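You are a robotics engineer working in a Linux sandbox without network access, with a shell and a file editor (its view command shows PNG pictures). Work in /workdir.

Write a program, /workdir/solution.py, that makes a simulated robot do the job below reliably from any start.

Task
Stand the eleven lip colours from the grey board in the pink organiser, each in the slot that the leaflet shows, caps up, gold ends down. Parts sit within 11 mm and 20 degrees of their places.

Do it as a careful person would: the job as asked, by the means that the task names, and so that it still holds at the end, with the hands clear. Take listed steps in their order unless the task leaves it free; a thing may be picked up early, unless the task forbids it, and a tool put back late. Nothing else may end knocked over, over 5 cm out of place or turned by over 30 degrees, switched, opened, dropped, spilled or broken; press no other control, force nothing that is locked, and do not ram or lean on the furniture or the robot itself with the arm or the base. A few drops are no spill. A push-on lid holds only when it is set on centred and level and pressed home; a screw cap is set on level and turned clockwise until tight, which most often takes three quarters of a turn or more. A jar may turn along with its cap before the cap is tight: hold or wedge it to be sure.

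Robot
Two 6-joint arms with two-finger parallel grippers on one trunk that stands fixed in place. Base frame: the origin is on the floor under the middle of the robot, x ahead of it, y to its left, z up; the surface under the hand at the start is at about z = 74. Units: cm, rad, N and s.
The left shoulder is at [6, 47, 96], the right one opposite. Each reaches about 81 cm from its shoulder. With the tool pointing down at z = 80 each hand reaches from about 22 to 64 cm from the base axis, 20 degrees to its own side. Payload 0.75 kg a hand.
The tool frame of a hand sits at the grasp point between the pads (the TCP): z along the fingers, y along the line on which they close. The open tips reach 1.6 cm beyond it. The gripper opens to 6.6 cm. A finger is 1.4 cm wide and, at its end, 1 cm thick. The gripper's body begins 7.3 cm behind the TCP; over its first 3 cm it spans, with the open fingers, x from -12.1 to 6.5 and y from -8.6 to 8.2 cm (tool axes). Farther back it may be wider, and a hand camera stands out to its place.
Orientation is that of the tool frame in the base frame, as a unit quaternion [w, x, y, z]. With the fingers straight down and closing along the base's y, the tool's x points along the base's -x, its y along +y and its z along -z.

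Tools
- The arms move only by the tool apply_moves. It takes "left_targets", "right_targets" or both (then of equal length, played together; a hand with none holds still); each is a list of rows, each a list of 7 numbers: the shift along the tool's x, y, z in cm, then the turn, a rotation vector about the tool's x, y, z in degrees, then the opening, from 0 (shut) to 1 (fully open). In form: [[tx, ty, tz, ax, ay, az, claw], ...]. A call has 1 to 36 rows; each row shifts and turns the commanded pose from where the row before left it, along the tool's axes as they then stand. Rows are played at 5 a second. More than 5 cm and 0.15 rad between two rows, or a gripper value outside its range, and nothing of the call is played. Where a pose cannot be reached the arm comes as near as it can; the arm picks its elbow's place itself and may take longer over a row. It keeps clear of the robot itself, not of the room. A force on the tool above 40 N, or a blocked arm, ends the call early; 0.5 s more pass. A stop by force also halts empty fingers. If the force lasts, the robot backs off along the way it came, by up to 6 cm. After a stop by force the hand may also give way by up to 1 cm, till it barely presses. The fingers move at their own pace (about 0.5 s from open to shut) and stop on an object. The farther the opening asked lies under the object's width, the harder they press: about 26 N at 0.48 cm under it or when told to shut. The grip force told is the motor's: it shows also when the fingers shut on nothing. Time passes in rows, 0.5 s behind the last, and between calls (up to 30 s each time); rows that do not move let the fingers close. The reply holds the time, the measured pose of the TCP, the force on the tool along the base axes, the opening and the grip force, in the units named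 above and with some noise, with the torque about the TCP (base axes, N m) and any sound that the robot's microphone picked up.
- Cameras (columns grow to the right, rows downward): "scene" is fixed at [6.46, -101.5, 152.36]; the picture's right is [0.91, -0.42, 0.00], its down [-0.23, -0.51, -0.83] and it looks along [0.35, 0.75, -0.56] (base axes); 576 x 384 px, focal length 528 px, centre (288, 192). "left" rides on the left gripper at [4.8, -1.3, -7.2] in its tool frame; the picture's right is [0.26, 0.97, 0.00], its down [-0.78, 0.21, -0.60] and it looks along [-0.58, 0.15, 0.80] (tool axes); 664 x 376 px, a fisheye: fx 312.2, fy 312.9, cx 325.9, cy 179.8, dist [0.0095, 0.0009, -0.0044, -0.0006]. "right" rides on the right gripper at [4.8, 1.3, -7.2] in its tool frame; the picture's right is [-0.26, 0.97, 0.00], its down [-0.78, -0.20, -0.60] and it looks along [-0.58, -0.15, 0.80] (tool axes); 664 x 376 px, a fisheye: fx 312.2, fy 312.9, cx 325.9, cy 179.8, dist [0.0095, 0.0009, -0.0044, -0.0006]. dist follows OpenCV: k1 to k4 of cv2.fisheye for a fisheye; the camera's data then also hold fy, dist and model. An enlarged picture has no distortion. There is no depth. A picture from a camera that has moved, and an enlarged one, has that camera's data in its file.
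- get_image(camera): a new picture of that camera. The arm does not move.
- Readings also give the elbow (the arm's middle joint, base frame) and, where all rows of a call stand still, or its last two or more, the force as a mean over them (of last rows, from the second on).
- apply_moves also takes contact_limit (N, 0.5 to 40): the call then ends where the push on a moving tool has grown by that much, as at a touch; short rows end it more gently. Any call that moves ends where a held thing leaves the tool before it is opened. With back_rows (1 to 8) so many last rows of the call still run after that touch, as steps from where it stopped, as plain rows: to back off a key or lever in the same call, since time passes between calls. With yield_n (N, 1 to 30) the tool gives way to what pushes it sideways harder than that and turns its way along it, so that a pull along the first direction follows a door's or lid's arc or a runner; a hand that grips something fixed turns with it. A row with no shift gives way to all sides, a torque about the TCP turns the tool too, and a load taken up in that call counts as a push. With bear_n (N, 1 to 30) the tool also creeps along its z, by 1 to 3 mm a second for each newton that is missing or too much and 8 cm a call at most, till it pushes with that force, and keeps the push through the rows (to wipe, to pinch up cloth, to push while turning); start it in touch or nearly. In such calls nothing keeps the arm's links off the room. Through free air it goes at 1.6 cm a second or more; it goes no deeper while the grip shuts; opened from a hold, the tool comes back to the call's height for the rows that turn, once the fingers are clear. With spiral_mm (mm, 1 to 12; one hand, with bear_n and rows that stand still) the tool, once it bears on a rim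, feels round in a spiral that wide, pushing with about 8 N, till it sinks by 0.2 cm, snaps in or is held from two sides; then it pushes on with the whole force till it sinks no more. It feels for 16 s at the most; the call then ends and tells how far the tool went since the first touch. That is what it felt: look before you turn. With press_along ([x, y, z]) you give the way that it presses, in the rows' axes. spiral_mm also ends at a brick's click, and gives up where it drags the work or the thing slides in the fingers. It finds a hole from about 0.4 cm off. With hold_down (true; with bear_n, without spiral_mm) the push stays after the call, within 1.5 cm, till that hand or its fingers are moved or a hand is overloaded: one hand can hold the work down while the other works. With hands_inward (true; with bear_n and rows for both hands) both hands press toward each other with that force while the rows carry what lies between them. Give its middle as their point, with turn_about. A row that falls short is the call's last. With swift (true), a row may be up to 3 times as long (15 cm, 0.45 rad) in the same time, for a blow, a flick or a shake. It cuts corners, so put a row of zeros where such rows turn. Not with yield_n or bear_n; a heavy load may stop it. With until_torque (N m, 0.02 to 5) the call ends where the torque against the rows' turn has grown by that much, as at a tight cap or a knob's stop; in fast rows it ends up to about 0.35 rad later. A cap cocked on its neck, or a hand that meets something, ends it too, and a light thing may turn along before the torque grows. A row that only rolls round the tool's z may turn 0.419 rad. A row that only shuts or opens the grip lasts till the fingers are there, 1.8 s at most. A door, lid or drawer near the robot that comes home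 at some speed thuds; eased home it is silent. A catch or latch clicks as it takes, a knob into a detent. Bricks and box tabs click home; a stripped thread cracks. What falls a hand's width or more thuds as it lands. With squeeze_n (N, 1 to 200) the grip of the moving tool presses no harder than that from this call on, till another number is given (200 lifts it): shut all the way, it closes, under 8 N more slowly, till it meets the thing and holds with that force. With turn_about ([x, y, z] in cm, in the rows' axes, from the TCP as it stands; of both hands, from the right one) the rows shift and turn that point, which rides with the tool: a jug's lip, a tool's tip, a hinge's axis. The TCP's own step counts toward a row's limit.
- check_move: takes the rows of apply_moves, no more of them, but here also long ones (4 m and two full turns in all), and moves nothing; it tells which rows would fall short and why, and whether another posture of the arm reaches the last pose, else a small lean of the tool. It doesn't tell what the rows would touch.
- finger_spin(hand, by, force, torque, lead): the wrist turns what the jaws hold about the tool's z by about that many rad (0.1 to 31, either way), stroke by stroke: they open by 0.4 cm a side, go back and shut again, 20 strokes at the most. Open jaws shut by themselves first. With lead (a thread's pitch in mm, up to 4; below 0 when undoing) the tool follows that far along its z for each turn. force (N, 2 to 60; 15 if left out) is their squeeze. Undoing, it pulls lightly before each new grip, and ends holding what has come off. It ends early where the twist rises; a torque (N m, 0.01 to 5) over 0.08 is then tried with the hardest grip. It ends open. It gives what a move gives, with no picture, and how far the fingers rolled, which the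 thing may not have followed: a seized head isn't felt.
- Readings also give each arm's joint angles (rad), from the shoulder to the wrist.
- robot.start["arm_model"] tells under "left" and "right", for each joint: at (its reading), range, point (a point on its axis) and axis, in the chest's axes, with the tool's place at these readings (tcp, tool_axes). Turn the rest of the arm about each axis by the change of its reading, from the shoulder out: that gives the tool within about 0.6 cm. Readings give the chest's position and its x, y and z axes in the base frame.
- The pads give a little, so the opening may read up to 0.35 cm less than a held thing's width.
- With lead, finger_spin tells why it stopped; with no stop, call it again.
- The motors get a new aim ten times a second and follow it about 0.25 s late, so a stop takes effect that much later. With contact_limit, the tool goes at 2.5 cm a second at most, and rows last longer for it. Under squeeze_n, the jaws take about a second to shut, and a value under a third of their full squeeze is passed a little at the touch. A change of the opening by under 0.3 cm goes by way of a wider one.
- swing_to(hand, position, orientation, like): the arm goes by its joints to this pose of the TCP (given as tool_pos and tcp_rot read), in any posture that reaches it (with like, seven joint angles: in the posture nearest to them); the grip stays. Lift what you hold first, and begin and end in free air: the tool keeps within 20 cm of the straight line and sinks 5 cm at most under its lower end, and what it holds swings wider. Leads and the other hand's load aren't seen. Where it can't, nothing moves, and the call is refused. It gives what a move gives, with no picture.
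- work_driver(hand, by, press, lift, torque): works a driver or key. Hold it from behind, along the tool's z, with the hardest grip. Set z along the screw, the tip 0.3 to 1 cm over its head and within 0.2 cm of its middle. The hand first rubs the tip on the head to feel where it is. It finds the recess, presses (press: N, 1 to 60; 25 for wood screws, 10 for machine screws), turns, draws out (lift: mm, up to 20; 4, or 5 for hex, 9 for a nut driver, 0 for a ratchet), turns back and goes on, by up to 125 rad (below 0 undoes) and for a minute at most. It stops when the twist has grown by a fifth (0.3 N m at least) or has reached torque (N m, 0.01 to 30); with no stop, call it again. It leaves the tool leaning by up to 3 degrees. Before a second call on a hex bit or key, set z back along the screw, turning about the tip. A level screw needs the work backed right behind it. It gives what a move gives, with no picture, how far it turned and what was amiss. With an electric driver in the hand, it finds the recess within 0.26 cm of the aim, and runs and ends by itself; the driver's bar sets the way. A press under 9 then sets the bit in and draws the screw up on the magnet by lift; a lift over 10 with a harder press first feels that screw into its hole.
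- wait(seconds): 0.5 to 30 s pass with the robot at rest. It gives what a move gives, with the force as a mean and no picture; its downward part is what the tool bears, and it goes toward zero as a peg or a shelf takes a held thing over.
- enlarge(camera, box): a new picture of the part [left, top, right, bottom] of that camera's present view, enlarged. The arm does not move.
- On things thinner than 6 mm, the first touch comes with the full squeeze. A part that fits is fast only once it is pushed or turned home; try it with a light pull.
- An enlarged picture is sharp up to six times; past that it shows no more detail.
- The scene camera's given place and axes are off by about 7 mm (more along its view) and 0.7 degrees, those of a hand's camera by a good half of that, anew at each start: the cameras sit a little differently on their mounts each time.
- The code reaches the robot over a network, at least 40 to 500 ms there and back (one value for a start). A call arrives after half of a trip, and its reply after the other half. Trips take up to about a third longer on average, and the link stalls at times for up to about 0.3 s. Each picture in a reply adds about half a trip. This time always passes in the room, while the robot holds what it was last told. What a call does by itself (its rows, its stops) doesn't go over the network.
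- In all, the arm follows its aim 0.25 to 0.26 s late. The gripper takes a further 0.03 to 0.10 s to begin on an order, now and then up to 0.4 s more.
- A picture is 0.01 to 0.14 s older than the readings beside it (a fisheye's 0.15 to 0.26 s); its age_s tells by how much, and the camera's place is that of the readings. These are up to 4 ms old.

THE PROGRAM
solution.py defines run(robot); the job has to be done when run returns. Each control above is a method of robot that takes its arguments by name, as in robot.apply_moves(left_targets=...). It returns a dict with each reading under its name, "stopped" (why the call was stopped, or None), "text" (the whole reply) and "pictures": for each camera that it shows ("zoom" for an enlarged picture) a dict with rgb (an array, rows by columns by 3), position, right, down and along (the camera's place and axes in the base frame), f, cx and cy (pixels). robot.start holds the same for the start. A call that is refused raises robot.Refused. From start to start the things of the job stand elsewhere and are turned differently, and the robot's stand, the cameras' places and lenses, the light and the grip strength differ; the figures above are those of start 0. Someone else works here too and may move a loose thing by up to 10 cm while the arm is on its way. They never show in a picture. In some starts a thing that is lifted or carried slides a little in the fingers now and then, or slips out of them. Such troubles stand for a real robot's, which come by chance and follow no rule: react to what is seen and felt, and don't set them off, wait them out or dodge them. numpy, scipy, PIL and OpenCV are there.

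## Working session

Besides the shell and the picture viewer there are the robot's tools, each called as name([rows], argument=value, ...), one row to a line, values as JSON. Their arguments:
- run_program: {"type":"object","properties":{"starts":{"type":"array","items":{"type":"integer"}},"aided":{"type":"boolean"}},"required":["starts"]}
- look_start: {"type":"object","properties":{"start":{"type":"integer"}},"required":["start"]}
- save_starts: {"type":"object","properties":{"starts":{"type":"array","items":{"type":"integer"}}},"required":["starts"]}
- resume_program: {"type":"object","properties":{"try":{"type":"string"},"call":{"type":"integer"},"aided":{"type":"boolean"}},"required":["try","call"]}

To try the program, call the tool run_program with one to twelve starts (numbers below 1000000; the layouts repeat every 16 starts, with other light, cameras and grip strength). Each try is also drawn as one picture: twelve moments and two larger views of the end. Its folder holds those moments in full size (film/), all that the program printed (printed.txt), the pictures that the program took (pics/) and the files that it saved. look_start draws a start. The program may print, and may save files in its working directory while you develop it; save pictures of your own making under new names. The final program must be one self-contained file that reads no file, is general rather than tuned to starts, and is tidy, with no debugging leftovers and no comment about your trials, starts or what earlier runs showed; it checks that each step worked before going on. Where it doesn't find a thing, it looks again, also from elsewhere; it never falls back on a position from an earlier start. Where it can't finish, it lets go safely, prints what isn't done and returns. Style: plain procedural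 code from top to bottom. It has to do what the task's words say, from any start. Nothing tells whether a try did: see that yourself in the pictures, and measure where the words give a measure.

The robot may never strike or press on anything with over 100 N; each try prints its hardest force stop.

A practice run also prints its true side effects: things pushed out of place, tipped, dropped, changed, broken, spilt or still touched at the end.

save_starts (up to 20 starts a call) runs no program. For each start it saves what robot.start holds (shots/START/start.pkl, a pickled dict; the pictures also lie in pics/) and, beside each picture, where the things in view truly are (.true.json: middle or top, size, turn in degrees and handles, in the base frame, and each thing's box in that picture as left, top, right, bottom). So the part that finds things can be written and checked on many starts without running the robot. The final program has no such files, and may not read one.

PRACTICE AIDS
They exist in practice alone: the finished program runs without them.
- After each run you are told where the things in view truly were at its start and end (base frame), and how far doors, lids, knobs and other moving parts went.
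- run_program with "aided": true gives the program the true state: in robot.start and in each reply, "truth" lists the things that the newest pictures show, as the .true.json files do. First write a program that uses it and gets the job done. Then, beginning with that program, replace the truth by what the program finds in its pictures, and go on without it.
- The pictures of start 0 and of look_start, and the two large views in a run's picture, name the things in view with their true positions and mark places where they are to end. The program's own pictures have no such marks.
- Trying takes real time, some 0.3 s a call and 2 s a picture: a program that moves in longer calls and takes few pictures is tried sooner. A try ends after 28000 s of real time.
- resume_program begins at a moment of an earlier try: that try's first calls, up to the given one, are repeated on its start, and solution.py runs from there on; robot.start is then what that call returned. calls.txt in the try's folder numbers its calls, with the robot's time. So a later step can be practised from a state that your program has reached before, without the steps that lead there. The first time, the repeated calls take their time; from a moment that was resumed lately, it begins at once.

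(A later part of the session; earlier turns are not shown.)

```bash
cd /workdir && cat src/g_plan.py src/i_skill.py
```

```text
# ---------------------------------------------------------------- planning
SLANTS = np.radians([45, 55, 65, 75])  # between the fingers and a part that is held by its cap
GRIP_BELOW_TOP = 1.25
PICK_GAP = 3.4
TIP_ROOM = 0.25  # between the fingertips and the board
LIFT = 4.5
GOOD = 0.45  # a merit with which a move is safe enough; merits are 1 at best, and below 0 if something is in the way


def make_grasp(hand, part, offset, way, slant):
    """A grip on a lying part, so far from its middle, with the tool's pose in axes that have the cap toward x.

    The fingers lean from the cap's end (way 1) or the foot's (way -1), and the camera is on that side."""
    x = np.array([way * np.sin(slant), 0, -np.cos(slant)])
    z = np.array([-way * np.cos(slant), 0, -np.sin(slant)])
    height = 1.62 * np.sin(slant) + 0.7 * abs(np.cos(slant)) + TIP_ROOM - part["radius"]
    p, R = np.array([offset, 0, 0]) - z * height / np.sin(slant), np.column_stack([x, np.cross(z, x), z])
    return dict(hand=hand, p=p, R=R, slant=slant, held=dict(part, foot=([-part["length"] / 2, 0, 0] - p) @ R, axis=R[X]))


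def grasp_pose(grasp, centre, turn):
    return centre + rot(Z, turn) @ grasp["p"], rot(Z, turn) @ grasp["R"]


def pick_merits(w, part, grasp, centres, turns):
    """How good the grasp is, for the part lying at each of these places."""
    hand, (p, R) = grasp["hand"], grasp_pose(grasp, centres, turns)
    merits = -np.maximum(strain(hand, p, R), strain(hand, p + LIFT * UP, R))
    able = np.isfinite(merits)
    fingers, body = hand_clearance(w, p[able], R[able], PICK_GAP, part)
    merits[able] += np.minimum(1, np.minimum((fingers - 0.05) / 0.7, (body - 0.3) / 1.1))
    return merits


def merit_here(w, part, grasp):
    return pick_merits(w, part, grasp, middle(part)[None], heading_of(part["axis"])[None])[0]


def foot_place(w, part, lean, depth):
    """Where the foot of a part that leans so to the front must be, so far below the rim of its slot."""
    return slot_mouth(w, part) + organiser_pose(w)[1] @ [0, np.tan(lean) * (depth - 0.65), -depth]


def insertion_pose(w, held, bearing, lean, depth):
    """Tool pose that holds the part so deep in its slot, leaning to the front, with the fingers pointing to the bearing.

    The bearing is counted from the organiser's back."""
    _, O = organiser_pose(w)
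    ahead = unit(UP - held["axis"] * held["axis"][Z])
    R = O @ rot(X, lean) @ rot(Z, bearing + np.pi / 2) @ np.array([ahead, np.cross(held["axis"], ahead), held["axis"]])
    return foot_place(w, held, lean, depth) - R @ held["foot"], R


def plan_insertion(w, hand, held):
    """Best way to bring a part held like this into its slot: merit, bearing, lean and depth."""
    if held["kind"] == "tint":  # square: its faces must stay along the slot's walls
        sides, twists = grid([0, -90, 90], [0, -8, 8]).T
    else:
        sides, twists = np.arange(-180, 180, 10), 0
    bearings = np.radians(sides + twists)
    best = dict(merit=-np.inf)
    for lean, depth, cost in ((0, 1.6, 0), (0, 1.1, 0.15), (6, 1.3, 0.2), (-6, 1.3, 0.2), (11, 1.3, 0.35)):
        if lean < 0 and held["row"] < 2:
            continue
        p, R = insertion_pose(w, held, bearings, np.radians(lean), depth)
        fingers, body = hand_clearance(w, p, R, 2 * held["radius"] + 0.4, held)
        merits = np.minimum(1, np.minimum((fingers + 0.3) / 0.7, (body - 0.2) / 1.2)) - cost - np.abs(twists) / 80 - np.abs(sides) / 3000
        merits -= np.max([strain(hand, p + step, R) for step in (0, (depth + 4) * UP, entry_step(w, held, 1), entry_step(w, held, -1))], 0)
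        if merits.max() > best["merit"]:
            best = dict(merit=merits.max(), bearing=bearings[merits.argmax()], lean=np.radians(lean), depth=depth)
    return best


def entry_step(w, part, side):
    """From the slot to the place before it (side 1) or behind it (side -1) from which the part is brought in."""
    return organiser_pose(w)[1] @ [0, -2.5 * side if side > 0 or part["row"] == 2 else 0, 3.5]


def cap_grasps(w, part):
    """Grips on the cap that let the part go into its slot, each with the merit of that."""
    grasps = [make_grasp(hand, part, part["length"] / 2 - GRIP_BELOW_TOP, 1, slant) for hand in HANDS for slant in SLANTS]
    for grasp in grasps:
        grasp["merit"] = plan_insertion(w, grasp["hand"], grasp["held"])["merit"] - 0.2 * abs(grasp["slant"] - np.radians(58))
    return [grasp for grasp in grasps if grasp["merit"] > -np.inf]


def carry_grasps(part):
    """Grips that serve to lay the part elsewhere."""
    reach = part["length"] / 2 - 1.8
    return [dict(make_grasp(hand, part, offset, way, slant), merit=1 - 0.03 * abs(offset) - 0.12 * abs(slant - np.radians(85)))
            for hand in HANDS for offset in (0, -reach, reach) for way in (1, -1) for slant in np.radians([45, 60, 75, 90, 105, 120])]


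def free_places(w, part):
    """Middles and headings at which the part can lie on free felt, and what each costs."""
    x, y, turns = grid(np.arange(-12, 12.1, 2), np.arange(-26, 26.1, 2), np.radians(np.arange(0, 360, 15))).T
    centres = from_board(w, np.column_stack([x, y, np.full(len(x), part["radius"])]))
    rods = rod_points(dict(part, foot=centres - heading(turns) * part["length"] / 2, axis=heading(turns)))
    edge = (BOARD_HALF - np.abs(on_board(w, rods)[..., :2])).min((1, 2))
    room = clearance(w, rods, part).min(1)
    cost = 0.002 * norm(centres - middle(part)) + 0.06 * np.maximum(4 - room, 0) + 0.05 * np.maximum(5 - edge, 0)
    free = (edge > 2) & (room > 2.3)
    return centres[free], turns[free], cost[free]


def plan_move(w, part, later=None):
    """The next move for a part: merit, grasp and, unless it goes into its slot now, the place to lay it.

    With a later state of the world the part is only laid down, at a place where it can be taken then."""
    finals = cap_grasps(later or w, part)
    if not finals:
        return dict(merit=-np.inf)
    direct = [dict(merit=-np.inf)]
    for grasp in [] if later else finals:
        pick = merit_here(w, part, grasp)
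        direct.append(dict(merit=min(pick, grasp["merit"]) + 0.1 * (pick + grasp["merit"] - 2), grasp=grasp, place=None))
    best = max(direct, key=lambda move: move["merit"])
    ceiling = max(grasp["merit"] for grasp in finals)
    if best["merit"] > min(0.6, ceiling - 0.25):
        return best

    # Work back from the slot: what is the part worth at each place, with one more laying allowed in each round?
    centres, turns, cost = free_places(w, part)
    if not len(cost):
        return best
    worth = np.max([np.minimum(pick_merits(later or w, part, grasp, centres, turns), grasp["merit"]) for grasp in finals], 0)
    grasps = carry_grasps(part)
    here = np.array([min(merit_here(w, part, grasp), grasp["merit"]) for grasp in grasps])
    laying = np.array([np.minimum(pick_merits(later or w, part, grasp, centres, turns), grasp["merit"]) for grasp in grasps])
    for _ in range(3):
        onward = np.minimum(laying, worth) - cost + 0.05 * (np.maximum(laying, -9) + np.maximum(worth, -9) - 2)
        merits = np.minimum(here, onward.max(1)) + 0.05 * (np.maximum(here, -9) - 1) - 0.08
        g = merits.argmax()
        if merits[g] > best["merit"]:
            best = dict(merit=merits[g], grasp=grasps[g], place=(centres[onward[g].argmax()], turns[onward[g].argmax()]))
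        worth = np.maximum(worth, np.minimum(laying, onward.max(1, keepdims=True)).max(0) - 0.12)
    return best


def with_standing(w, parts):
    names = [part["name"] for part in parts]
    return dict(w, parts=[stood(w, part) if part["name"] in names else part for part in w["parts"]])


def row_order(w, parts):
    """The parts of one row from the left or from the right, whichever leaves the fingers more room."""
    def merit(order):
        merits = [max([-9] + [grasp["merit"] for grasp in cap_grasps(with_standing(w, order[:i]), part)]) for i, part in enumerate(order)]
        return min(merits) + np.mean(merits)

    return max(parts, parts[::-1], key=merit) if len(parts) > 1 else parts


def shut_in(w, later, part):
    """Is the part easy to take now, but no longer in that later state?"""
    now, then = (max(merit_here(world, part, grasp) for grasp in carry_grasps(part)) for world in (w, later))
    return then < min(GOOD, now - 0.2)


# ---------------------------------------------------------------- picking, laying and standing
TCP = np.zeros(3)
STEP = RIM[1] - RIM[0]


def still_held(w, hand, part):
    """Is the part still between the fingers? If not, it counts as lost where the hand is."""
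    arm = w[hand]
    if arm["held"] and arm["gap"] < 2 * part["radius"] - 0.5:
        part.update(carried(arm["held"], *tool_pose(w, hand)), state="lost")
        arm["held"] = None
    return arm["held"] is not None


def lower(w, hand, point, targets):
    """Bring a point of the tool down through the targets. False if something holds it up."""
    for target in targets:
        if nudge(w, hand, point, target)[Z] > 0.35 and nudge(w, hand, point, target)[Z] > 0.35:
            return False
    return True


def come_down(w, hand, p, R):
    """From above a tool pose near the board down to it. False if something is in the way."""
    return follow(w, hand, line(w, hand, tool_pose(w, hand), (p + 1.7 * UP, R)), 2) and lower(w, hand, TCP, [p + 0.7 * UP, p])


def pick(w, part, grasp):
    """Take a lying part and lift it. False if it is not there, or cannot be taken as planned."""
    hand = grasp["hand"]
    use(w, hand)
    set_gap(w, hand, PICK_GAP)
    planned = merit_here(w, part, grasp)
    for _ in range(2):
        p, R = grasp_pose(grasp, middle(part), heading_of(part["axis"]))
        if not travel(w, hand, joints_for(w, hand, p + LIFT * UP, R)):
            return False
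        fit, quality = fit_rod(w, take_view(w, hand, part), part, np.cross(UP, part["axis"]), np.array([0.8, 0.2, 1.0, 0.01, 0.15]))
        if quality < 0.25:
            part["state"] = "lost"
            return False
        moved = norm(rod_points(fit) - rod_points(part)).max()
        part.update(lying_at(part, middle(fit), heading_of(fit["axis"])))
        if moved < 1:
            break
    if merit_here(w, part, grasp) < min(planned, GOOD) - 0.3:
        return False

    p, R = grasp_pose(grasp, middle(part), heading_of(part["axis"]))
    if come_down(w, hand, p, R):
        set_gap(w, hand, 0)
        if abs(w[hand]["gap"] - 2 * part["radius"] + 0.1) < 0.35:
            p, R = tool_pose(w, hand)
            w[hand]["held"] = dict(part, foot=(part["foot"] - p) @ R * [1, 0, 1], axis=unit(part["axis"] @ R * [1, 0, 1]))
            part["state"] = "held"
            shift(w, hand, LIFT * UP)
            return still_held(w, hand, part)
        set_gap(w, hand, PICK_GAP)
    shift(w, hand, LIFT * UP)
    part["state"] = "lost"
    return False


def lay(w, part, grasp, place):
    """Lay the held part on the board. False if it is still held."""
    hand = grasp["hand"]
    p, R = grasp_pose(grasp, *place)
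    if travel(w, hand, joints_for(w, hand, p + LIFT * UP, R)) and still_held(w, hand, part):
        come_down(w, hand, p + 0.05 * UP, R)
        if still_held(w, hand, part) and norm(tool_pose(w, hand)[0] - p) < 0.9:
            set_gap(w, hand, PICK_GAP)
            w[hand]["held"] = None
            part.update(lying_at(part, *place))
        shift(w, hand, LIFT * UP)
    return not still_held(w, hand, part)


def put_down(w, part, grasp):
    """Lay the held part at the easiest free place, or at the next if that is taken after all."""
    centres, turns, cost = free_places(w, part)
    merits = pick_merits(w, part, grasp, centres, turns) - cost
    for _ in range(4):
        best = merits.argmax()
        if not still_held(w, grasp["hand"], part) or lay(w, part, grasp, (centres[best], turns[best])):
            return
        merits[norm(centres - centres[best]) < 6] = -np.inf


def top_paint(w, view, part):
    """The paint that the middle of the cap's top is most like."""
    points = placed(girdle(part, part["length"], 0.3), part["foot"], rod_axes(part, np.array([0.6, 0.7, 0.4])))
    colour = np.nanmedian(sample(colours_of(w, view), project(view, points[:, None])), (0, 1))
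    return min(PAINTS, key=lambda paint: norm((colour - np.multiply(PAINTS[paint], [1.1, 1.1, 1])) * [1, 1, 0.35]))


def measure_hold(w, hand):
    """See how the part sits in the fingers. Gives how far its foot is from where it was thought to be; None if unclear."""
    arm = w[hand]
    view = take_view(w, hand, carried(arm["held"], *tool_pose(w, hand)))
    p, R = tool_pose(w, hand)
    before = carried(arm["held"], p, R)
    fit, quality = fit_rod(w, view, before, R[:, Y], np.array([0.12, 0.5, 0.8, 0.22, 0.035]))
    top_paint(w, view, fit)
    if quality < 0.35:
        return None
    arm["held"] = dict(arm["held"], foot=(fit["foot"] - p) @ R, axis=fit["axis"] @ R)
    return norm(np.cross(fit["foot"] - before["foot"], fit["axis"]))


def hover_height(part):
    """Above the slot's rim, and above the higher wall behind it if there is one."""
    return 1.0 + STEP * (part["row"] < 2)


def come_to_slot(w, hand, plan):
    """Bring the held part over its slot from the side that has the most room. False if it did not get there."""
    held = w[hand]["held"]
    hover, R = insertion_pose(w, held, plan["bearing"], plan["lean"], -hover_height(held))
    steps = np.array([(0, -2.5, 1), (0, 2.5, 1), (-2.5, 0, 1), (2.5, 0, 1), (0, 0, 2), (0, -1.5, 4), (0, 0, 5), (0, 0, 8), (0, 0, 0.5)])
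    ways = hover + np.array([1, 0.7, 0.4])[:, None, None] * (steps @ organiser_pose(w)[1].T)
    room = room_round(w, hand, joints_for(w, hand, ways, R).reshape(-1, 6)).reshape(3, -1)
    merits = np.minimum(room[0], 2) + 3 * np.minimum(room.min(0), 0.6) - strain(hand, ways[0], R) - 0.03 * norm(steps)
    entry = ways[0, merits.argmax()]
    return travel(w, hand, joints_for(w, hand, entry, R)) and follow(w, hand, line(w, hand, tool_pose(w, hand), (hover, R)), 1.5)


def lower_into_slot(w, hand, plan):
    """From over the slot, line the foot up and lower it. True if it is then seen to be deep in the slot."""
    held = w[hand]["held"]
    above = hover_height(held)
    for height in above - np.array([0.3, 0.5, 0.65, 0.75]):
        if norm(nudge(w, hand, held["foot"], foot_place(w, held, plan["lean"], -height))[:2]) < 0.08:
            break
    depths = [-0.35] * (held["row"] < 2) + [0.5, plan["depth"]]
    if not lower(w, hand, held["foot"], [foot_place(w, held, plan["lean"], depth) for depth in depths]):
        return False
    measure_hold(w, hand)
    x, y, z = (carried(w[hand]["held"], *tool_pose(w, hand))["foot"] - slot_mouth(w, held)) @ organiser_pose(w)[1]
    return max(abs(x), abs(y)) < 0.8 and z < -0.5


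def stands(w, view, part):
    """Does the view show the part standing in its slot?"""
    upright = stood(w, part)
    fit, quality = fit_rod(w, view, upright, organiser_pose(w)[1][:, X], np.array([0.6, 0.6, 0.4, 0.15, 0.15]))
    miss = fit["foot"] + SLOT_DEPTH / 2 * (fit["axis"] - UP) - upright["foot"]
    top_paint(w, view, fit)
    return quality > 0.3 and norm(miss[:2]) < 1.1 and abs(miss[Z]) < 0.9


def let_go(w, hand, part):
    """Let the part drop the rest of its slot's depth, draw the fingers off and check that it stands."""
    set_gap(w, hand, w[hand]["gap"] + 0.7)
    w[hand]["held"] = None
    part.update(stood(w, part))
    shift(w, hand, 4 * UP)
    if not stands(w, take_view(w, hand, part), part):
        view = look_at(w, hand, organiser_pose(w)[0] + 4.5 * UP, 25)
        if not (view and check_organiser(w, view) and stands(w, take_view(w, hand, part), part)):
            part["state"] = "lost"


def insert(w, hand, part):
    """Stand the held part in its slot. It stays held if that cannot be done."""
    arm = w[hand]
    for _ in range(4):
        plan = plan_insertion(w, hand, arm["held"]) if still_held(w, hand, part) else None
        if not plan or plan["merit"] < -0.5:
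            return
        posture = joints_for(w, hand, *insertion_pose(w, arm["held"], plan["bearing"], plan["lean"], -6))
        before = organiser_pose(w)[0].copy()
        for distance in (25, 30, 36):
            view = look_at(w, hand, before + 4.5 * UP, distance, posture) if still_held(w, hand, part) else None
            if view and check_organiser(w, view):
                break
        else:
            continue
        scan(w, view)
        if not still_held(w, hand, part) or measure_hold(w, hand) is None:
            continue
        plan = plan_insertion(w, hand, arm["held"])
        if plan["merit"] < -0.5 or not come_to_slot(w, hand, plan) or not still_held(w, hand, part):
            continue
        for _ in range(3):
            sight_organiser(w, take_view(w, hand), 0.03)
            slid = measure_hold(w, hand)
            if slid is None or slid < 0.25:
                break
            hover = insertion_pose(w, arm["held"], plan["bearing"], plan["lean"], -hover_height(part))
            follow(w, hand, line(w, hand, tool_pose(w, hand), hover), 1.5)
        if slid is not None and lower_into_slot(w, hand, plan) and still_held(w, hand, part):
            let_go(w, hand, part)
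            return
        shift(w, hand, (plan["depth"] + 2) * UP)
```

```bash
cd /workdir && cat src/y_start.py dev/hook.py tools/build.sh tools/lib.py tools/draw.py tools/pics.py
```

```text
# ---------------------------------------------------------------- the job
def begin(robot):
    w = dict(robot=robot, parts=leaflet_parts(), board=np.array([47.0, -3.0, 0.0]))
    w["estimate"] = np.r_[np.zeros(24), 45, -3, 74.8, 0]
    w["covariance"] = np.diag(np.r_[ARM_DOUBT, ARM_DOUBT, 10, 10, 0.15, 3] ** 2)
    for hand in HANDS:
        p, R = pose_read(robot.start, hand)
        picture = robot.start["pictures"][hand]
        w[hand] = dict(lens=picture, camera_axes=R.T @ picture_axes(picture), camera_offset=picture["position"] - p - R @ camera_mount(hand),
                       lag=FIRST_LAG.copy(), usual_lag=FIRST_LAG.copy(), opening=1.0, held=None)
    note(w, robot.start)
    for hand in HANDS:
        rest(w, hand)
    return w


def survey(w):
    """Find the organiser, calibrate both arms, and find the board and the parts. False if the job cannot begin."""
    if not locate_organiser(w):
        return False
    views = []
    for hand in HANDS:
        sighted = calibrate(w, hand)
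        if len(sighted) < 4:
            return False
        learn_felt(w, hand, [aim(w, view) for view in sighted])
        for x, y in ((0, 14), (-5, 22), (5, 22)):
            views.append(look_at(w, hand, from_board(w, np.array([x, -SIDE[hand] * y, 1])), 29))
        views += sighted
    views = sorted((aim(w, view) for view in views if view), key=lambda view: view["axes"][Z, Z])
    fit_board(w, views)
    for view in views:
        if parts_that_are(w, "lost"):
            scan(w, view)
    return True


def find_lost(w):
    """Search for all lost parts; those that stay lost are given up for now."""
    if not find_parts(w, parts_that_are(w, "lost")):
        for part in parts_that_are(w, "lost"):
            part["state"] = "missing"


def make_move(w, part, move):
    if pick(w, part, move["grasp"]):
        if move["place"]:
            lay(w, part, move["grasp"], move["place"])
        else:
            insert(w, move["grasp"]["hand"], part)
        put_down(w, part, move["grasp"])


def stand(w, part):
    """Get one part into its slot, first laying aside the parts that it would shut in."""
    for other in parts_that_are(w, "lying"):
        near = norm((middle(other) - slot_mouth(w, part))[:2]) < 16
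        if other is not part and near and shut_in(w, with_standing(w, [part]), other):
            move = plan_move(w, other, with_standing(w, [part] + [p for p in w["parts"] if p["row"] > other["row"]]))
            if move["merit"] > 0:
                make_move(w, other, move)
    for _ in range(9):
        find_lost(w)
        if part["state"] != "lying":
            return
        move = plan_move(w, part)
        if move["merit"] < -0.4:
            return
        make_move(w, part, move)


def check_all(w):
    """Look at the organiser from above; a part that is not seen in its slot from any side counts as lost."""
    unseen = parts_that_are(w, "standing")
    for hand, distance in (("right", 25), ("left", 25), ("right", 29), ("left", 29)):
        view = look_at(w, hand, organiser_pose(w)[0] + 4.5 * UP, distance) if unseen else None
        if view:
            check_organiser(w, view)
            unseen = [part for part in unseen if not stands(w, view, part)]
    for part in unseen:
        part["state"] = "lost"


def run(robot):
    w = begin(robot)
    if survey(w):
        for _ in range(3):
            for row in (2, 1, 0):
                for part in row_order(w, [part for part in w["parts"] if part["row"] == row and part["state"] != "standing"]):
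                    stand(w, part)
            check_all(w)
            if len(parts_that_are(w, "standing")) == len(w["parts"]):
                break
            for part in parts_that_are(w, "missing"):
                part["state"] = "lost"
    for hand in HANDS:
        park(w, hand)
    left = [part["name"] for part in w["parts"] if part["state"] != "standing"]
    print("Not in the organiser: " + ", ".join(left) if left else "All eleven lip colours stand in their slots.")


# ================= development only
import pickle as _pk, time as _tm, copy as _cp
_D = dict(views=[], calls=[], notes=[], n=0)
_LOGF = open("log.txt", "w")
def say(*a):
    print(f"[{_D['n']}]", *[np.round(x, 2) if isinstance(x, (np.ndarray, float, np.floating)) else x for x in a], file=_LOGF, flush=True)
def _lite(w):
    return _cp.deepcopy({k: ({a: b for a, b in v.items() if a != "lens"} if k in HANDS else v) for k, v in w.items() if k != "robot"})
class _Proxy:
    def __init__(s, r): s.r = r; s.start = r.start; s.Refused = r.Refused
    def __getattr__(s, name):
        def call(**k):
            try: out = getattr(s.r, name)(**k)
            except s.r.Refused as e:
                say("REFUSED", name, e); raise
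            _D["n"] += 1
            _D["calls"].append(dict(n=_D["n"], name=name, k=k, r={a: b for a, b in out.items() if a not in ("pictures",)}))
            if out.get("truth"): _D["truth"] = {**_D.get("truth", {}), **{t["name"]: t for t in (out["truth"]["things"] if isinstance(out["truth"], dict) else out["truth"])}}
            if out.get("stopped"): say("STOPPED", out["stopped"])
            if "out of reach" in out.get("text", ""): say("SHORT", [l for l in out["text"].split("\n") if "out of reach" in l])
            snd = [l for l in out.get("text", "").split("\n") if "sound" in l.lower() or "heard" in l.lower()]
            if snd: say("SOUND", snd)
            return out
        return call
_take_view = take_view
def take_view(w, *a, **k):
    v = _take_view(w, *a, **k); v["n"] = _D["n"]
    _D["views"].append(dict(n=_D["n"], view={a: b for a, b in v.items() if a != "rgb"}, w=_lite(w), zoom=v.get("model") != "fisheye", truth=_cp.deepcopy(_D.get("truth"))))
    return v
def _spy(name, show):
    f = globals().get(name)
    if f is None: return
    def g(*a, **k):
        t = _tm.process_time(); out = f(*a, **k); say(name, *show(a, out), f"{_tm.process_time()-t:.1f}s"); return out
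    globals()[name] = g
def _true(w, p):
    c, k = p["name"].split(); T = _D.get("truth") or {}
    t, o = T.get(c + (" lipstick" if k == "lipstick" else " lip " + k)), T.get("pink stepped organiser")
    return ("T", middle(p) - t["centre"] - np.r_[w["estimate"][24:26] - o["centre"][:2], board_height(w) - 74.8]) if t and o else ()
_spy("fit_organiser", lambda a, o: (float(o[0]), o[1][24:27] - a[0]["estimate"][24:27], float(np.degrees(o[1][27] - a[0]["estimate"][27]))))
_spy("calibrate", lambda a, o: (a[1], len(o), np.degrees(a[0]["estimate"][ARM_ERRORS[a[1]]][:9]), a[0]["estimate"][ARM_ERRORS[a[1]]][9:]))
def _rod(a, o):
    A = rod_axes(a[2], a[3]); _D.setdefault("fits", []).append(dict(n=a[1]["n"], prior=dict(a[2]), side=a[3], doubt=a[4], fit=dict(o[0]), quality=o[1]))
    return (a[2]["name"], a[2]["state"], float(o[1]), "top", (rod_points(o[0])[-1] - rod_points(a[2])[-1]) @ A, "foot", (o[0]["foot"] - a[2]["foot"]) @ A, *_true(a[0], o[0]))
_spy("fit_rod", _rod)
_spy("top_paint", lambda a, o: (a[2]["name"], o))
_spy("nudge", lambda a, o: (a[3][2], o, a[0][a[1]]["force"]))
_spy("set_gap", lambda a, o: (a[1], a[2], a[0][a[1]]["gap"]))
_spy("plan_move", lambda a, o: (a[1]["name"], "EARLY" * (len(a) > 2), float(o["merit"]), *((o["grasp"]["hand"], np.degrees(o["grasp"]["slant"]), o["place"] and np.r_[o["place"][0][:2], np.degrees(o["place"][1])]) if "grasp" in o else ())))
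_spy("come_to_slot", lambda a, o: (o, float(a[2]["merit"]), np.degrees([a[2]["bearing"], a[2]["lean"]]), a[2]["depth"]))
_spy("lower_into_slot", lambda a, o: (o,))
_spy("stands", lambda a, o: (a[2]["name"], o))
_spy("search_organiser", lambda a, o: (o, a[0]["estimate"][24:28]))
_spy("fit_board", lambda a, o: (a[0]["board"],))
_spy("scan", lambda a, o: ("lost:", [p["name"] for p in parts_that_are(a[0], "lost")], "doubtful", len(o)))
_spy("pick", lambda a, o: (a[1]["name"], o, a[1]["state"]))
_spy("make_move", lambda a, o: ("=====", a[1]["name"], a[1]["state"]))
_run = run
def run(robot):
    try: _run(_Proxy(robot))
    finally:
        _D["start"] = {k: v for k, v in robot.start.items()}
        _pk.dump(_D, open("data.pkl", "wb"))
#!/bin/bash
# usage: build.sh            -> final program;  build.sh dev [extra.py] -> with logging hooks
cd /workdir
if [ "$1" = dev ]; then cat src/*.py $2 dev/hook.py > solution.py; else cat src/*.py > solution.py; fi
python -c "import ast;ast.parse(open('solution.py').read())" && wc -l solution.py
import glob,pickle,sys,json,time
exec(''.join(open(f).read() for f in sorted(glob.glob('/workdir/src/*.py'))),globals())
np.set_printoptions(precision=2,suppress=True,linewidth=200)
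def load(run):
    run=glob.glob(f'/workdir/runs/{int(run):03d}_*')[0] if str(run).isdigit() else run
    D=pickle.load(open(run+'/data.pkl','rb'));D['dir']=run;D['V']={v['n']:v for v in D['views']}
    F=sorted((f for f in glob.glob(run+'/pics/*.png') if not f.split('/')[-1].startswith('000_')),key=lambda f:int(f.split('/')[-1].split('_')[0]))
    for v,f in zip(D['views'],F[len(F)-len(D['views']):]): v['file']=f
    return D
def view_of(D,n,w=None):
    import copy
    v=D['V'][n];view=dict(v['view']);w=copy.deepcopy(w or v['w'])
    view['rgb']=cv2.imread(v['file'])[...,::-1].copy()
    for h in HANDS: w[h]['lens']=D['start']['pictures'][h]
    view.setdefault('held',v['w'][view['hand']]['held'])
    return w,aim(w,view)
def save(name,rgb): cv2.imwrite(name,np.ascontiguousarray(np.clip(np.nan_to_num(rgb),0,255).astype(np.uint8)[...,::-1]))
def sheet(name,ims,cols):
    h=max(i.shape[0] for i in ims);wd=max(i.shape[1] for i in ims)
    out=np.zeros((h*((len(ims)+cols-1)//cols),wd*cols,3),np.float32)
    for k,i in enumerate(ims): out[k//cols*h:k//cols*h+i.shape[0],k%cols*wd:k%cols*wd+i.shape[1]]=i if i.ndim==3 else i[...,None]
    save(name,out)
def true_name(p):
    c,k=p['name'].split();return c+(' lipstick' if k=='lipstick' else ' lip '+k)
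def all_truth(D):
    T={}
    for v in D['views'][::-1]: T.update(v['truth'] or {})
    return T
def cal_view(D,n):
    import os
    w=D['V'][n]['w']
    if os.path.exists(D['dir']+'/cal.pkl') and n<57+10*('011' in D['dir']): w=dict(w,**pickle.load(open(D['dir']+'/cal.pkl','rb')))
    return view_of(D,n,w)
SURVEYS=sorted(glob.glob('/workdir/runs/011_*'))+['/workdir/runs/009_start3','/workdir/runs/010_start104']
from lib import *
def draw_rod(w,view,part,side,im,scale=1,col=(0,255,0)):
    R=rod_axes(part,side);m,_=rod_edges(part,(view['position']-part['foot'])@R);P=placed(m,part['foot'],R)
    sh=~behind_fingers(w,view,P)&~behind_things(w,view,P,part)
    for u,s in zip(project(view,P),sh): cv2.circle(im,tuple(np.round(((u+.5)*scale-.5)*8).astype(int).tolist()),10,col if s else(255,0,255),-1,cv2.LINE_AA,3)
def label(im,t): cv2.putText(im,t,(4,18),0,.55,(255,255,0),2);return im
import sys;sys.path.insert(0,'/workdir/tools')
from lib import *
# pics.py RUN cols scale n... -> /tmp/m.png
D=load(sys.argv[1]);ims=[]
for n in map(int,sys.argv[4:]):
    im=cv2.resize(view_of(D,n)[1]['rgb'],None,fx=float(sys.argv[3]),fy=float(sys.argv[3]),interpolation=cv2.INTER_AREA);cv2.putText(im,str(n),(4,18),0,.6,(255,255,0),2);ims.append(im)
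sheet('/tmp/m.png',ims,int(sys.argv[2]))
```

```bash
cd /workdir && grep -n -E "=====|top_paint|stands|STOPPED|SHORT|SOUND|REFUSED|lower_into|come_to_slot|plan_move|pick " runs/012_start3/log.txt | cut -d: -f2- | cut -c1-130 | head -230
```

```text
[54] plan_move green gloss  0.97 right 65.0 None 0.2s
[63] pick green gloss True held 0.4s
[66] top_paint green gloss green 0.0s
[68] come_to_slot True 0.99 [-20.   0.] 1.6 0.0s
[70] top_paint green gloss green 0.0s
[78] top_paint green gloss green 0.0s
[78] lower_into_slot True 0.4s
[81] top_paint green gloss green 0.0s
[81] stands green gloss True 0.4s
[81] make_move ===== green gloss standing 2.7s
[81] plan_move purple gloss  0.95 left 55.0 None 0.2s
[90] pick purple gloss True held 0.4s
[94] top_paint purple gloss purple 0.0s
[96] come_to_slot True 0.97 [-100.    0.] 1.6 0.0s
[98] top_paint purple gloss purple 0.0s
[104] top_paint purple gloss purple 0.0s
[104] lower_into_slot True 0.3s
[107] top_paint purple gloss purple 0.0s
[107] stands purple gloss True 0.4s
[107] make_move ===== purple gloss standing 2.7s
[107] plan_move yellow gloss  0.82 left 60.0 [40.36  8.93 60.  ] 2.4s
[115] pick yellow gloss True held 0.4s
[121] make_move ===== yellow gloss lying 0.5s
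[121] plan_move yellow gloss  0.95 left 55.0 None 0.2s
[130] pick yellow gloss True held 0.4s
[133] top_paint yellow gloss yellow 0.0s
[135] come_to_slot True 0.97 [-100.    0.] 1.6 0.0s
[137] top_paint yellow gloss yellow 0.0s
[144] top_paint yellow gloss yellow 0.0s
[144] lower_into_slot True 0.4s
[147] top_paint yellow gloss yellow 0.0s
[147] stands yellow gloss True 0.3s
[147] make_move ===== yellow gloss standing 2.5s
[147] plan_move red gloss  0.96 right 55.0 None 0.2s
[156] pick red gloss True held 0.4s
[159] top_paint red gloss red 0.0s
[161] come_to_slot True 0.98 [-70.   0.] 1.6 0.0s
[163] top_paint red gloss red 0.0s
[168] top_paint red gloss red 0.0s
[168] lower_into_slot True 0.4s
[171] top_paint red gloss red 0.0s
[171] stands red gloss True 0.3s
[171] make_move ===== red gloss standing 2.8s
[171] plan_move teal tint  0.86 right 65.0 None 0.2s
[179] pick teal tint True held 0.4s
[183] top_paint teal tint teal 0.0s
[185] come_to_slot True 0.9 [-8.  0.] 1.6 0.0s
[187] top_paint teal tint teal 0.0s
[193] top_paint teal tint teal 0.0s
[193] lower_into_slot True 0.4s
[196] top_paint teal tint teal 0.0s
[196] stands teal tint True 0.4s
[196] make_move ===== teal tint standing 2.7s
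[196] plan_move pink tint  0.54 left 90.0 [ 48.32  11.07 210.  ] 5.2s
[205] pick pink tint True held 0.4s
[211] make_move ===== pink tint lying 0.6s
[211] plan_move pink tint  0.62 right 45.0 None 0.2s
[220] pick pink tint False lost 0.4s
[220] make_move ===== pink tint lost 0.4s
[221] STOPPED stopped in row 1 (right hand): the held thing left the tool; the commanded pose is now the measured one
[231] plan_move pink tint  0.62 right 45.0 None 0.2s
[239] pick pink tint True held 0.5s
[242] top_paint pink tint pink 0.0s
[244] come_to_slot True 0.57 [ 0. 11.] 1.3 0.0s
[246] top_paint pink tint white 0.0s
[249] top_paint pink tint pink 0.0s
[252] top_paint pink tint white 0.0s
[260] lower_into_slot False 0.0s
[264] top_paint pink tint pink 0.0s
[267] come_to_slot True 0.62 [-90.  11.] 1.3 0.1s
[269] top_paint pink tint pink 0.0s
[273] lower_into_slot False 0.0s
[277] top_paint pink tint pink 0.0s
[279] come_to_slot True 0.61 [-90.  11.] 1.3 0.0s
[281] top_paint pink tint pink 0.0s
[288] lower_into_slot False 0.0s
[292] top_paint pink tint pink 0.0s
[294] come_to_slot True 0.6 [-90.  11.] 1.3 0.0s
[296] top_paint pink tint pink 0.0s
[301] lower_into_slot False 0.0s
[309] make_move ===== pink tint lying 7.9s
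[309] plan_move pink tint  0.62 right 45.0 None 0.2s
[317] pick pink tint True held 0.4s
[320] top_paint pink tint pink 0.0s
[322] come_to_slot True 0.55 [-8. 11.] 1.3 0.0s
[324] top_paint pink tint white 0.0s
[327] top_paint pink tint pink 0.0s
[330] top_paint pink tint pink 0.0s
[338] top_paint pink tint pink 0.0s
[338] lower_into_slot True 0.5s
[341] top_paint pink tint white 0.0s
[341] stands pink tint True 0.4s
[341] make_move ===== pink tint standing 4.1s
[341] plan_move orange tint  0.56 left 60.0 [ 40.29  12.93 195.  ] 5.4s
[350] pick orange tint True held 0.4s
[357] make_move ===== orange tint lying 0.6s
[357] plan_move orange tint  0.64 right 45.0 None 0.2s
[366] pick orange tint True held 0.5s
[369] top_paint orange tint orange 0.0s
[371] come_to_slot True 0.65 [ 0. 11.] 1.3 0.0s
[373] top_paint orange tint white 0.0s
[376] top_paint orange tint white 0.0s
[379] top_paint orange tint gold 0.0s
[387] lower_into_slot False 0.0s
[392] top_paint orange tint orange 0.0s
[394] come_to_slot True 0.62 [-90.  11.] 1.3 0.0s
[396] top_paint orange tint orange 0.0s
[402] lower_into_slot False 0.0s
[407] top_paint orange tint orange 0.0s
[409] come_to_slot True 0.74 [-8.  0.] 1.6 0.0s
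[411] top_paint orange tint orange 0.0s
[414] top_paint orange tint orange 0.0s
[417] top_paint orange tint orange 0.0s
[423] lower_into_slot False 0.0s
[427] top_paint orange tint orange 0.0s
[429] come_to_slot True 0.69 [0. 6.] 1.3 0.0s
[431] top_paint orange tint orange 0.0s
[434] top_paint orange tint orange 0.0s
[437] top_paint orange tint brown 0.0s
[445] lower_into_slot False 0.0s
[452] make_move ===== orange tint lying 27.3s
[452] plan_move orange tint  0.66 right 45.0 None 0.2s
[460] pick orange tint True held 0.4s
[463] top_paint orange tint orange 0.0s
[465] come_to_slot True 0.65 [ 0. 11.] 1.3 0.0s
[467] top_paint orange tint white 0.0s
[470] top_paint orange tint white 0.0s
[473] top_paint orange tint white 0.0s
[479] lower_into_slot False 0.0s
[483] top_paint orange tint orange 0.0s
[485] come_to_slot True 0.67 [0. 6.] 1.3 0.0s
[487] top_paint orange tint orange 0.0s
[495] lower_into_slot False 0.0s
[499] top_paint orange tint orange 0.0s
[501] come_to_slot True 0.76 [-8.  0.] 1.6 0.0s
[503] top_paint orange tint orange 0.0s
[511] lower_into_slot False 0.0s
[515] top_paint orange tint orange 0.0s
[517] come_to_slot True 0.75 [-8.  0.] 1.6 0.0s
[519] top_paint orange tint orange 0.0s
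[525] top_paint orange tint orange 0.0s
[525] lower_into_slot True 0.5s
[528] top_paint orange tint orange 0.0s
[528] stands orange tint False 0.4s
[532] top_paint orange tint orange 0.0s
[532] stands orange tint True 0.3s
[532] make_move ===== orange tint standing 31.5s
[532] plan_move blue tint  0.67 right 75.0 None 0.2s
[541] pick blue tint True held 0.4s
[544] top_paint blue tint blue 0.0s
[546] come_to_slot True 0.62 [-90.  11.] 1.3 0.0s
[548] top_paint blue tint blue 0.0s
[553] top_paint blue tint blue 0.0s
[553] lower_into_slot True 0.4s
[556] top_paint blue tint blue 0.0s
[556] stands blue tint True 0.3s
[556] make_move ===== blue tint standing 5.1s
[556] plan_move brown lipstick  0.88 left 90.0 [ 44.29  13.   225.  ] 7.7s
[565] pick brown lipstick True held 0.4s
[571] make_move ===== brown lipstick lying 0.6s
[571] plan_move brown lipstick  0.98 right 55.0 None 0.3s
[580] pick brown lipstick True held 0.4s
[587] top_paint brown lipstick brown 0.0s
[589] come_to_slot True 0.99 [-20.   0.] 1.6 0.0s
[591] top_paint brown lipstick brown 0.0s
[597] lower_into_slot False 0.0s
[601] top_paint brown lipstick brown 0.0s
[603] come_to_slot True 0.99 [-20.   0.] 1.6 0.0s
[605] top_paint brown lipstick brown 0.0s
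[612] lower_into_slot False 0.0s
[616] top_paint brown lipstick brown 0.0s
[618] come_to_slot True 0.99 [-20.   0.] 1.6 0.0s
[620] top_paint brown lipstick brown 0.0s
[624] lower_into_slot False 0.0s
[628] top_paint brown lipstick brown 0.0s
[630] come_to_slot True 0.99 [-20.   0.] 1.6 0.0s
[632] top_paint brown lipstick brown 0.0s
[637] lower_into_slot False 0.0s
[645] make_move ===== brown lipstick lying 31.6s
[645] plan_move brown lipstick  0.98 right 55.0 None 0.3s
[654] pick brown lipstick True held 0.4s
[657] top_paint brown lipstick black 0.0s
[659] come_to_slot True 0.99 [-20.   0.] 1.6 0.0s
[661] top_paint brown lipstick brown 0.0s
[668] lower_into_slot False 0.0s
[672] top_paint brown lipstick black 0.0s
[674] come_to_slot True 0.99 [-20.   0.] 1.6 0.0s
[676] top_paint brown lipstick brown 0.0s
[681] lower_into_slot False 0.0s
[685] top_paint brown lipstick black 0.0s
[687] come_to_slot True 0.99 [-20.   0.] 1.6 0.0s
[689] top_paint brown lipstick brown 0.0s
[694] lower_into_slot False 0.0s
[698] top_paint brown lipstick black 0.0s
[700] come_to_slot True 0.99 [-20.   0.] 1.6 0.0s
[702] top_paint brown lipstick brown 0.0s
[709] top_paint brown lipstick brown 0.0s
[709] lower_into_slot True 0.4s
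[712] top_paint brown lipstick brown 0.0s
[712] stands brown lipstick True 0.4s
[712] make_move ===== brown lipstick standing 22.9s
[712] plan_move white lipstick  0.99 right 55.0 None 0.3s
[720] pick white lipstick True held 0.4s
[723] top_paint white lipstick white 0.0s
[725] come_to_slot True 1.0 [0. 0.] 1.6 0.0s
[727] top_paint white lipstick white 0.0s
[734] lower_into_slot False 0.0s
[738] top_paint white lipstick white 0.0s
[740] come_to_slot True 1.0 [0. 0.] 1.6 0.0s
[742] top_paint white lipstick white 0.0s
[748] top_paint white lipstick white 0.0s
[748] lower_into_slot True 0.4s
[751] top_paint white lipstick white 0.0s
[751] stands white lipstick True 0.4s
[751] make_move ===== white lipstick standing 12.2s
[751] plan_move black lipstick  0.71 left 90.0 [ 38.22  16.89 225.  ] 9.6s
[760] pick black lipstick True held 0.4s
[766] make_move ===== black lipstick lying 0.6s
[766] plan_move black lipstick  0.77 right 55.0 None 0.3s
[776] pick black lipstick True held 0.4s
[777] STOPPED stopped in row 12 (right hand): the held thing left the tool; the commanded pose is now the measured one
[778] make_move ===== black lipstick lost 0.6s
[784] plan_move black lipstick  0.71 left 90.0 [ 38.36   8.89 210.  ] 10.3s
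[792] pick black lipstick True held 0.4s
[798] make_move ===== black lipstick lying 0.7s
[798] plan_move black lipstick  0.78 right 55.0 None 0.4s
[807] pick black lipstick True held 0.4s
[810] top_paint black lipstick black 0.0s
[812] come_to_slot True 0.79 [-30.   6.] 1.3 0.0s
[814] top_paint black lipstick black 0.0s
```

View /workdir/runs/012_start3/film.png

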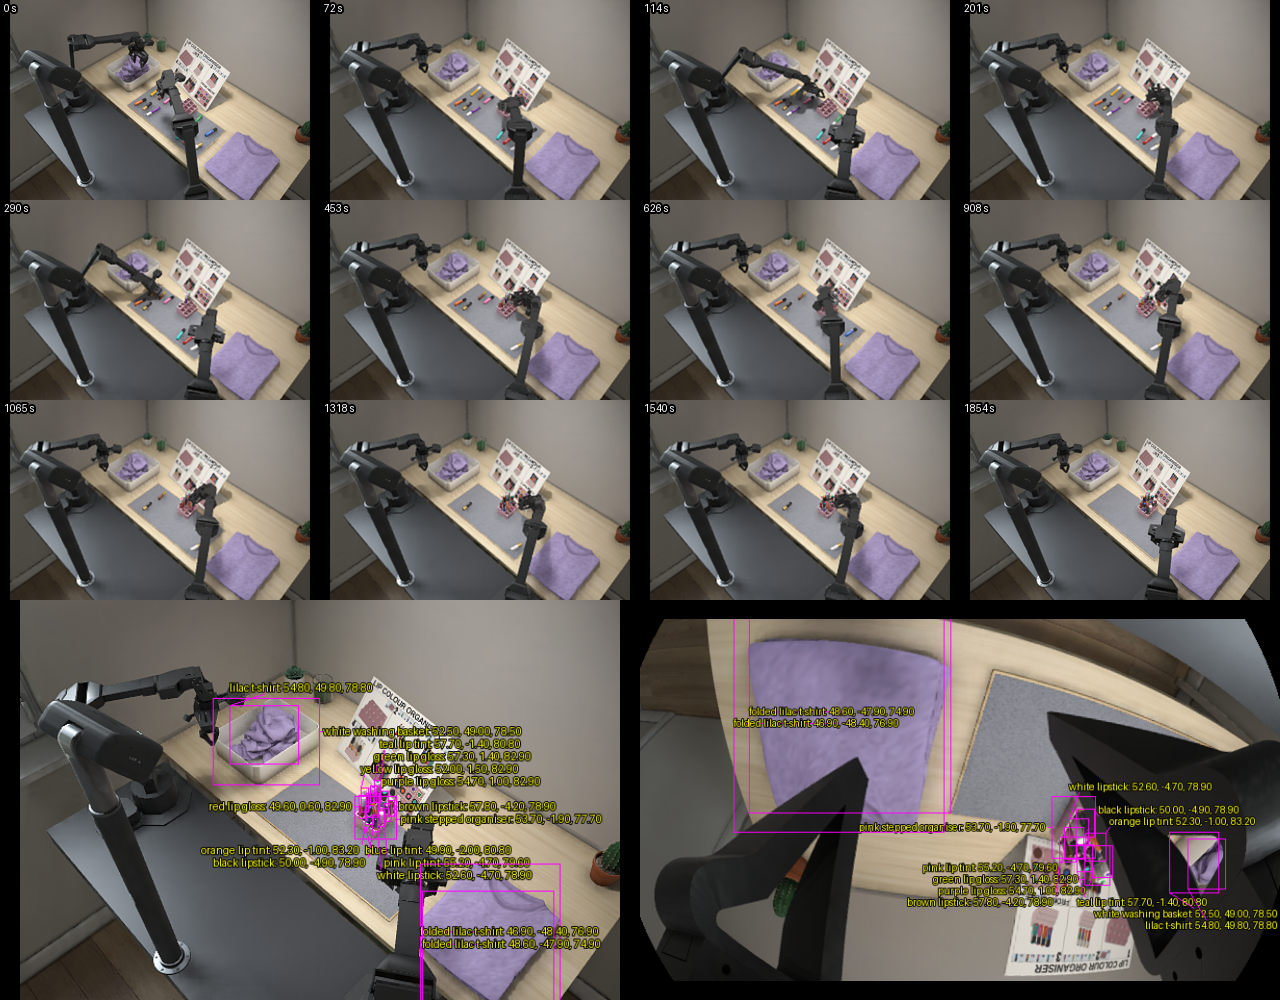

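```bash
cd /workdir && awk -F'[][]' '$2>=239 && $2<=341' runs/012_start3/log.txt | grep -v -E "top_paint|scan|set_gap" | cut -c1-150 | sed 's/ [0-9.]*s$//' | tr -s ' '
```

```text
[239] pick pink tint True held
[241] fit_organiser 0.87 [ 0. -0.03 0. ] 0.04
[242] fit_rod pink tint held 0.61 top [ 0.01 -0.13 0.29] foot [ 0.04 -0.25 0.29] T [ 0.09 -0.05 0.16]
[244] come_to_slot True 0.57 [ 0. 11.] 1.3
[245] fit_organiser 0.0 [0. 0. 0.] 0.0
[246] fit_rod pink tint held 0.59 top [-0.03 -0.17 0.11] foot [-0.15 1.53 0.27] T [-0.02 0.59 0.42]
[248] fit_organiser 0.6 [ 0. 0.04 -0. ] -0.05
[249] fit_rod pink tint held 0.62 top [ 0.02 0.16 -0.27] foot [-0.01 -0.99 -0.19] T [-0.03 0.31 0.03]
[251] fit_organiser 0.0 [0. 0. 0.] 0.0
[252] fit_rod pink tint held 0.53 top [ 0.04 -0.11 0.04] foot [-0.15 0.65 0.08] T [-0.06 0.48 0.14]
[254] nudge 81.14 [-0.38 -0.21 -0.81] [ 6.1 2.2 -1.6]
[255] nudge 80.94 [-0.14 -0.03 -0.18] [-0.6 -0.1 -1.6]
[256] nudge 80.79 [-0.07 0.05 -0.12] [-7.4 -4.1 0.4]
[257] nudge 80.69 [0.04 0.03 0.02] [-7. -3.6 -0.9]
[258] nudge 79.59 [-0.04 -0.12 0.08] [-3.3 -2.7 0.8]
[259] nudge 78.74 [0.25 0.14 0.71] [-6.8 -4.5 4.8]
[260] nudge 78.74 [0.22 0.15 0.72] [ 2.1 -1.4 7.6]
[260] lower_into_slot False
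[263] fit_organiser 0.9 [ 0.02 -0. 0. ] 0.09
[264] fit_rod pink tint held 0.67 top [-0.01 0.09 0.05] foot [0.08 0.82 0.08] T [-0.17 0.86 -0.15]
[267] come_to_slot True 0.62 [-90. 11.] 1.3
[268] fit_organiser 0.61 [-0.01 -0.05 0. ] -0.04
[269] fit_rod pink tint held 0.65 top [-0.01 -0.01 0.07] foot [ 0. -0.02 0.07] T [0.96 0.09 0.08]
[270] nudge 81.14 [ 0. -0. 0.05] [-4.3 -4.7 -0.2]
[271] nudge 79.59 [-0.06 -0.14 -0.01] [-4.7 -4.5 1.4]
[272] nudge 78.74 [0.26 0.22 0.69] [-4. -5.4 3.2]
[273] nudge 78.74 [0.28 0.25 0.66] [ 3.7 3.2 12.7]
[273] lower_into_slot False
[276] fit_organiser 0.83 [0.02 0.01 0. ] 0.04
[277] fit_rod pink tint held 0.58 top [ 0.04 -0.09 -0.17] foot [-0.07 0.09 -0.17] T [ 0.91 0.26 -0.4 ]
[279] come_to_slot True 0.61 [-90. 11.] 1.3
[280] fit_organiser 0.59 [-0.02 -0.01 0. ] -0.02
[281] fit_rod pink tint held 0.67 top [-0.04 0.07 0.15] foot [ 0.01 -0.09 0.15] T [0.99 0.1 0.09]
[282] nudge 81.14 [-0.05 -0.31 -0.37] [-4.7 -4.4 0.4]
[283] nudge 80.94 [ 0.06 -0.2 -0.15] [-4.8 -6.1 -0.7]
[284] nudge 80.79 [-0.07 0.05 0.02] [-5.2 -4.8 0. ]
[285] nudge 80.69 [-0.08 0.06 -0. ] [-4.3 -4.7 -0.3]
[286] nudge 79.59 [-0.1 -0.03 -0.13] [-5. -4.9 0.3]
[287] nudge 78.74 [0.3 0.2 0.65] [-5.7 -5.5 2. ]
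[288] nudge 78.74 [0.33 0.2 0.64] [-0.1 -1.3 5.2]
[288] lower_into_slot False
[291] fit_organiser 0.81 [ 0.03 0.01 -0. ] -0.08
[292] fit_rod pink tint held 0.53 top [ 0.05 -0.12 -0.21] foot [-0.02 0.17 -0.2 ] T [ 0.85 0.27 -0.44]
[294] come_to_slot True 0.6 [-90. 11.] 1.3
[295] fit_organiser 0.56 [-0.01 -0.01 0. ] -0.01
[296] fit_rod pink tint held 0.64 top [-0.03 0.14 0.22] foot [-0. -0.2 0.22] T [1.01 0.16 0.01]
[297] nudge 81.14 [ 0.28 -0.17 -0.1 ] [-5.3 -5.2 -1.3]
[298] nudge 80.94 [0.06 0.04 0.12] [-0.3 -0.9 0.7]
[299] nudge 79.59 [-0.19 -0.13 -0.02] [-4.2 -4.5 -0.3]
[300] nudge 78.74 [0.14 0.11 0.65] [-3.9 -5.8 5.7]
[301] nudge 78.74 [0.19 0.16 0.64] [ 0.2 -0.8 8.5]
[301] lower_into_slot False
[306] nudge 77.29 [-0.1 0.03 -0.2 ] [-2.1 -3.6 1.3]
[307] nudge 76.59 [-0.06 -0.04 -0.11] [-2. -4.5 2.2]
[309] make_move ===== pink tint lying
[309] plan_move pink tint 0.62 right 45.0 None
[312] fit_rod pink tint lying 0.54 top [ 0.06 -0.05 -0.14] foot [ 0.14 -0.04 -0.14] T [ 0.04 0.1 -0.04]
[314] nudge 77.19 [0.2 0.12 0.05] [-2.6 -4.9 2.2]
[315] nudge 76.49 [-0.04 0. -0.09] [-2.9 -7. 3.1]
[317] pick pink tint True held
[319] fit_organiser 0.84 [0. 0.06 0. ] 0.01
[320] fit_rod pink tint held 0.63 top [-0.01 -0.19 0.45] foot [ 0.08 -0.23 0.45] T [ 0.16 -0.03 0.05]
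[322] come_to_slot True 0.55 [-8. 11.] 1.3
[323] fit_organiser 0.0 [0. 0. 0.] 0.0
[324] fit_rod pink tint held 0.61 top [ 0. -0.04 0.08] foot [-0.19 1.94 0.31] T [0.09 0.87 0.49]
[326] fit_organiser 0.42 [ 0.01 0.02 -0. ] -0.03
[327] fit_rod pink tint held 0.59 top [ 0.03 -0.16 0.38] foot [-0.14 -0.89 0.41] T [0.03 0.36 0.53]
[329] fit_organiser 0.0 [0. 0. 0.] 0.0
[330] fit_rod pink tint held 0.67 top [ 0.06 0.19 -0.74] foot [ 0.01 1.02 -0.7 ] T [-0.02 1.01 -0.04]
[332] nudge 81.15 [0.05 0.2 0.45] [-5.4 -3.2 -0.2]
[333] nudge 80.95 [ 0.3 -0.1 0.3] [-3.9 -2.1 1.2]
[334] nudge 80.8 [ 0.03 -0.05 -0.02] [-2.2 -1.3 0.9]
[335] nudge 79.6 [-0.36 -0.21 -0.45] [-6.1 -3.3 0.3]
[336] nudge 78.75 [ 0.02 -0.12 0.01] [-7.2 -5.3 0.8]
[337] nudge 77.95 [ 0.23 -0.03 0.04] [-6.8 -5.5 0.7]
[338] fit_rod pink tint held 0.68 top [-0.05 0.07 0.41] foot [ 0.13 -0.04 0.41] T [0.22 1.46 0.28]
[338] lower_into_slot True
[341] fit_rod pink tint standing 0.55 top [ 0.57 -0.66 -0.04] foot [-0.43 0.44 0.09] T [-0.08 2.73 1.22]
[341] stands pink tint True
[341] make_move ===== pink tint standing
[341] plan_move orange tint 0.56 left 60.0 [ 40.29 12.93 195. ]
```

```bash
cd /workdir && cat /tmp/r.py; cat /tmp/ov.py
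```

```text
import sys;sys.path.insert(0,'/workdir/tools')
from draw import *
D=load(9);ims=[]
for n in (68,91,155,178,220,262,285,326,348,390):
    w,view=view_of(D,n);h=view['hand'];held=w[h]['held'];p,R=tool_pose(w,h,view['q'])
    part=dict(held,foot=p+R@held['foot'],axis=R@held['axis'],state='held');t0=time.process_time()
    f,q=fit_rod(w,view,part,R[:,Y],np.array([.15,.6,1.0,.25,.04]))
    A=rod_axes(part,R[:,Y]);top=lambda a:a['foot']+a['axis']*a['length']
    T=D['V'][n+1]['truth'][true_name(part)];o=D['V'][n+1]['truth']['pink stepped organiser']
    print(n,part['name'],round(q,2),'top',(top(f)-top(part))@A,'foot',(f['foot']-part['foot'])@A,'vs truth',middle(f)-T['centre']-np.r_[w['estimate'][24:26]-o['centre'][:2],board_height(w)-74.8],f'{time.process_time()-t0:.1f}s')
    im=view['rgb'].copy();draw_rod(w,view,f,R[:,Y],im);ims.append(label(im[:440,(300 if n==91 else 80):][:,:340].copy(),f'{n} {q:.2f}'))
sheet('/tmp/m.png',ims,5)
import sys;sys.path.insert(0,'/workdir/tools')
from lib import *
ims=[]
for a in sys.argv[2:]:
    s,n=a.split(':');D=load(f'/workdir/runs/{s}');w,v=view_of(D,int(n));im=v['rgb'].copy()
    pl,R=organiser_pose(w)
    for u in project(v,placed(RIM_POINTS,pl,R)): cv2.circle(im,tuple(np.round(u).astype(int).tolist()),1,(0,255,0),-1)
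    cv2.putText(im,a[4:],(4,18),0,.6,(255,255,0),2);ims.append(im)
sheet('/tmp/m.png',ims,int(sys.argv[1]))
```

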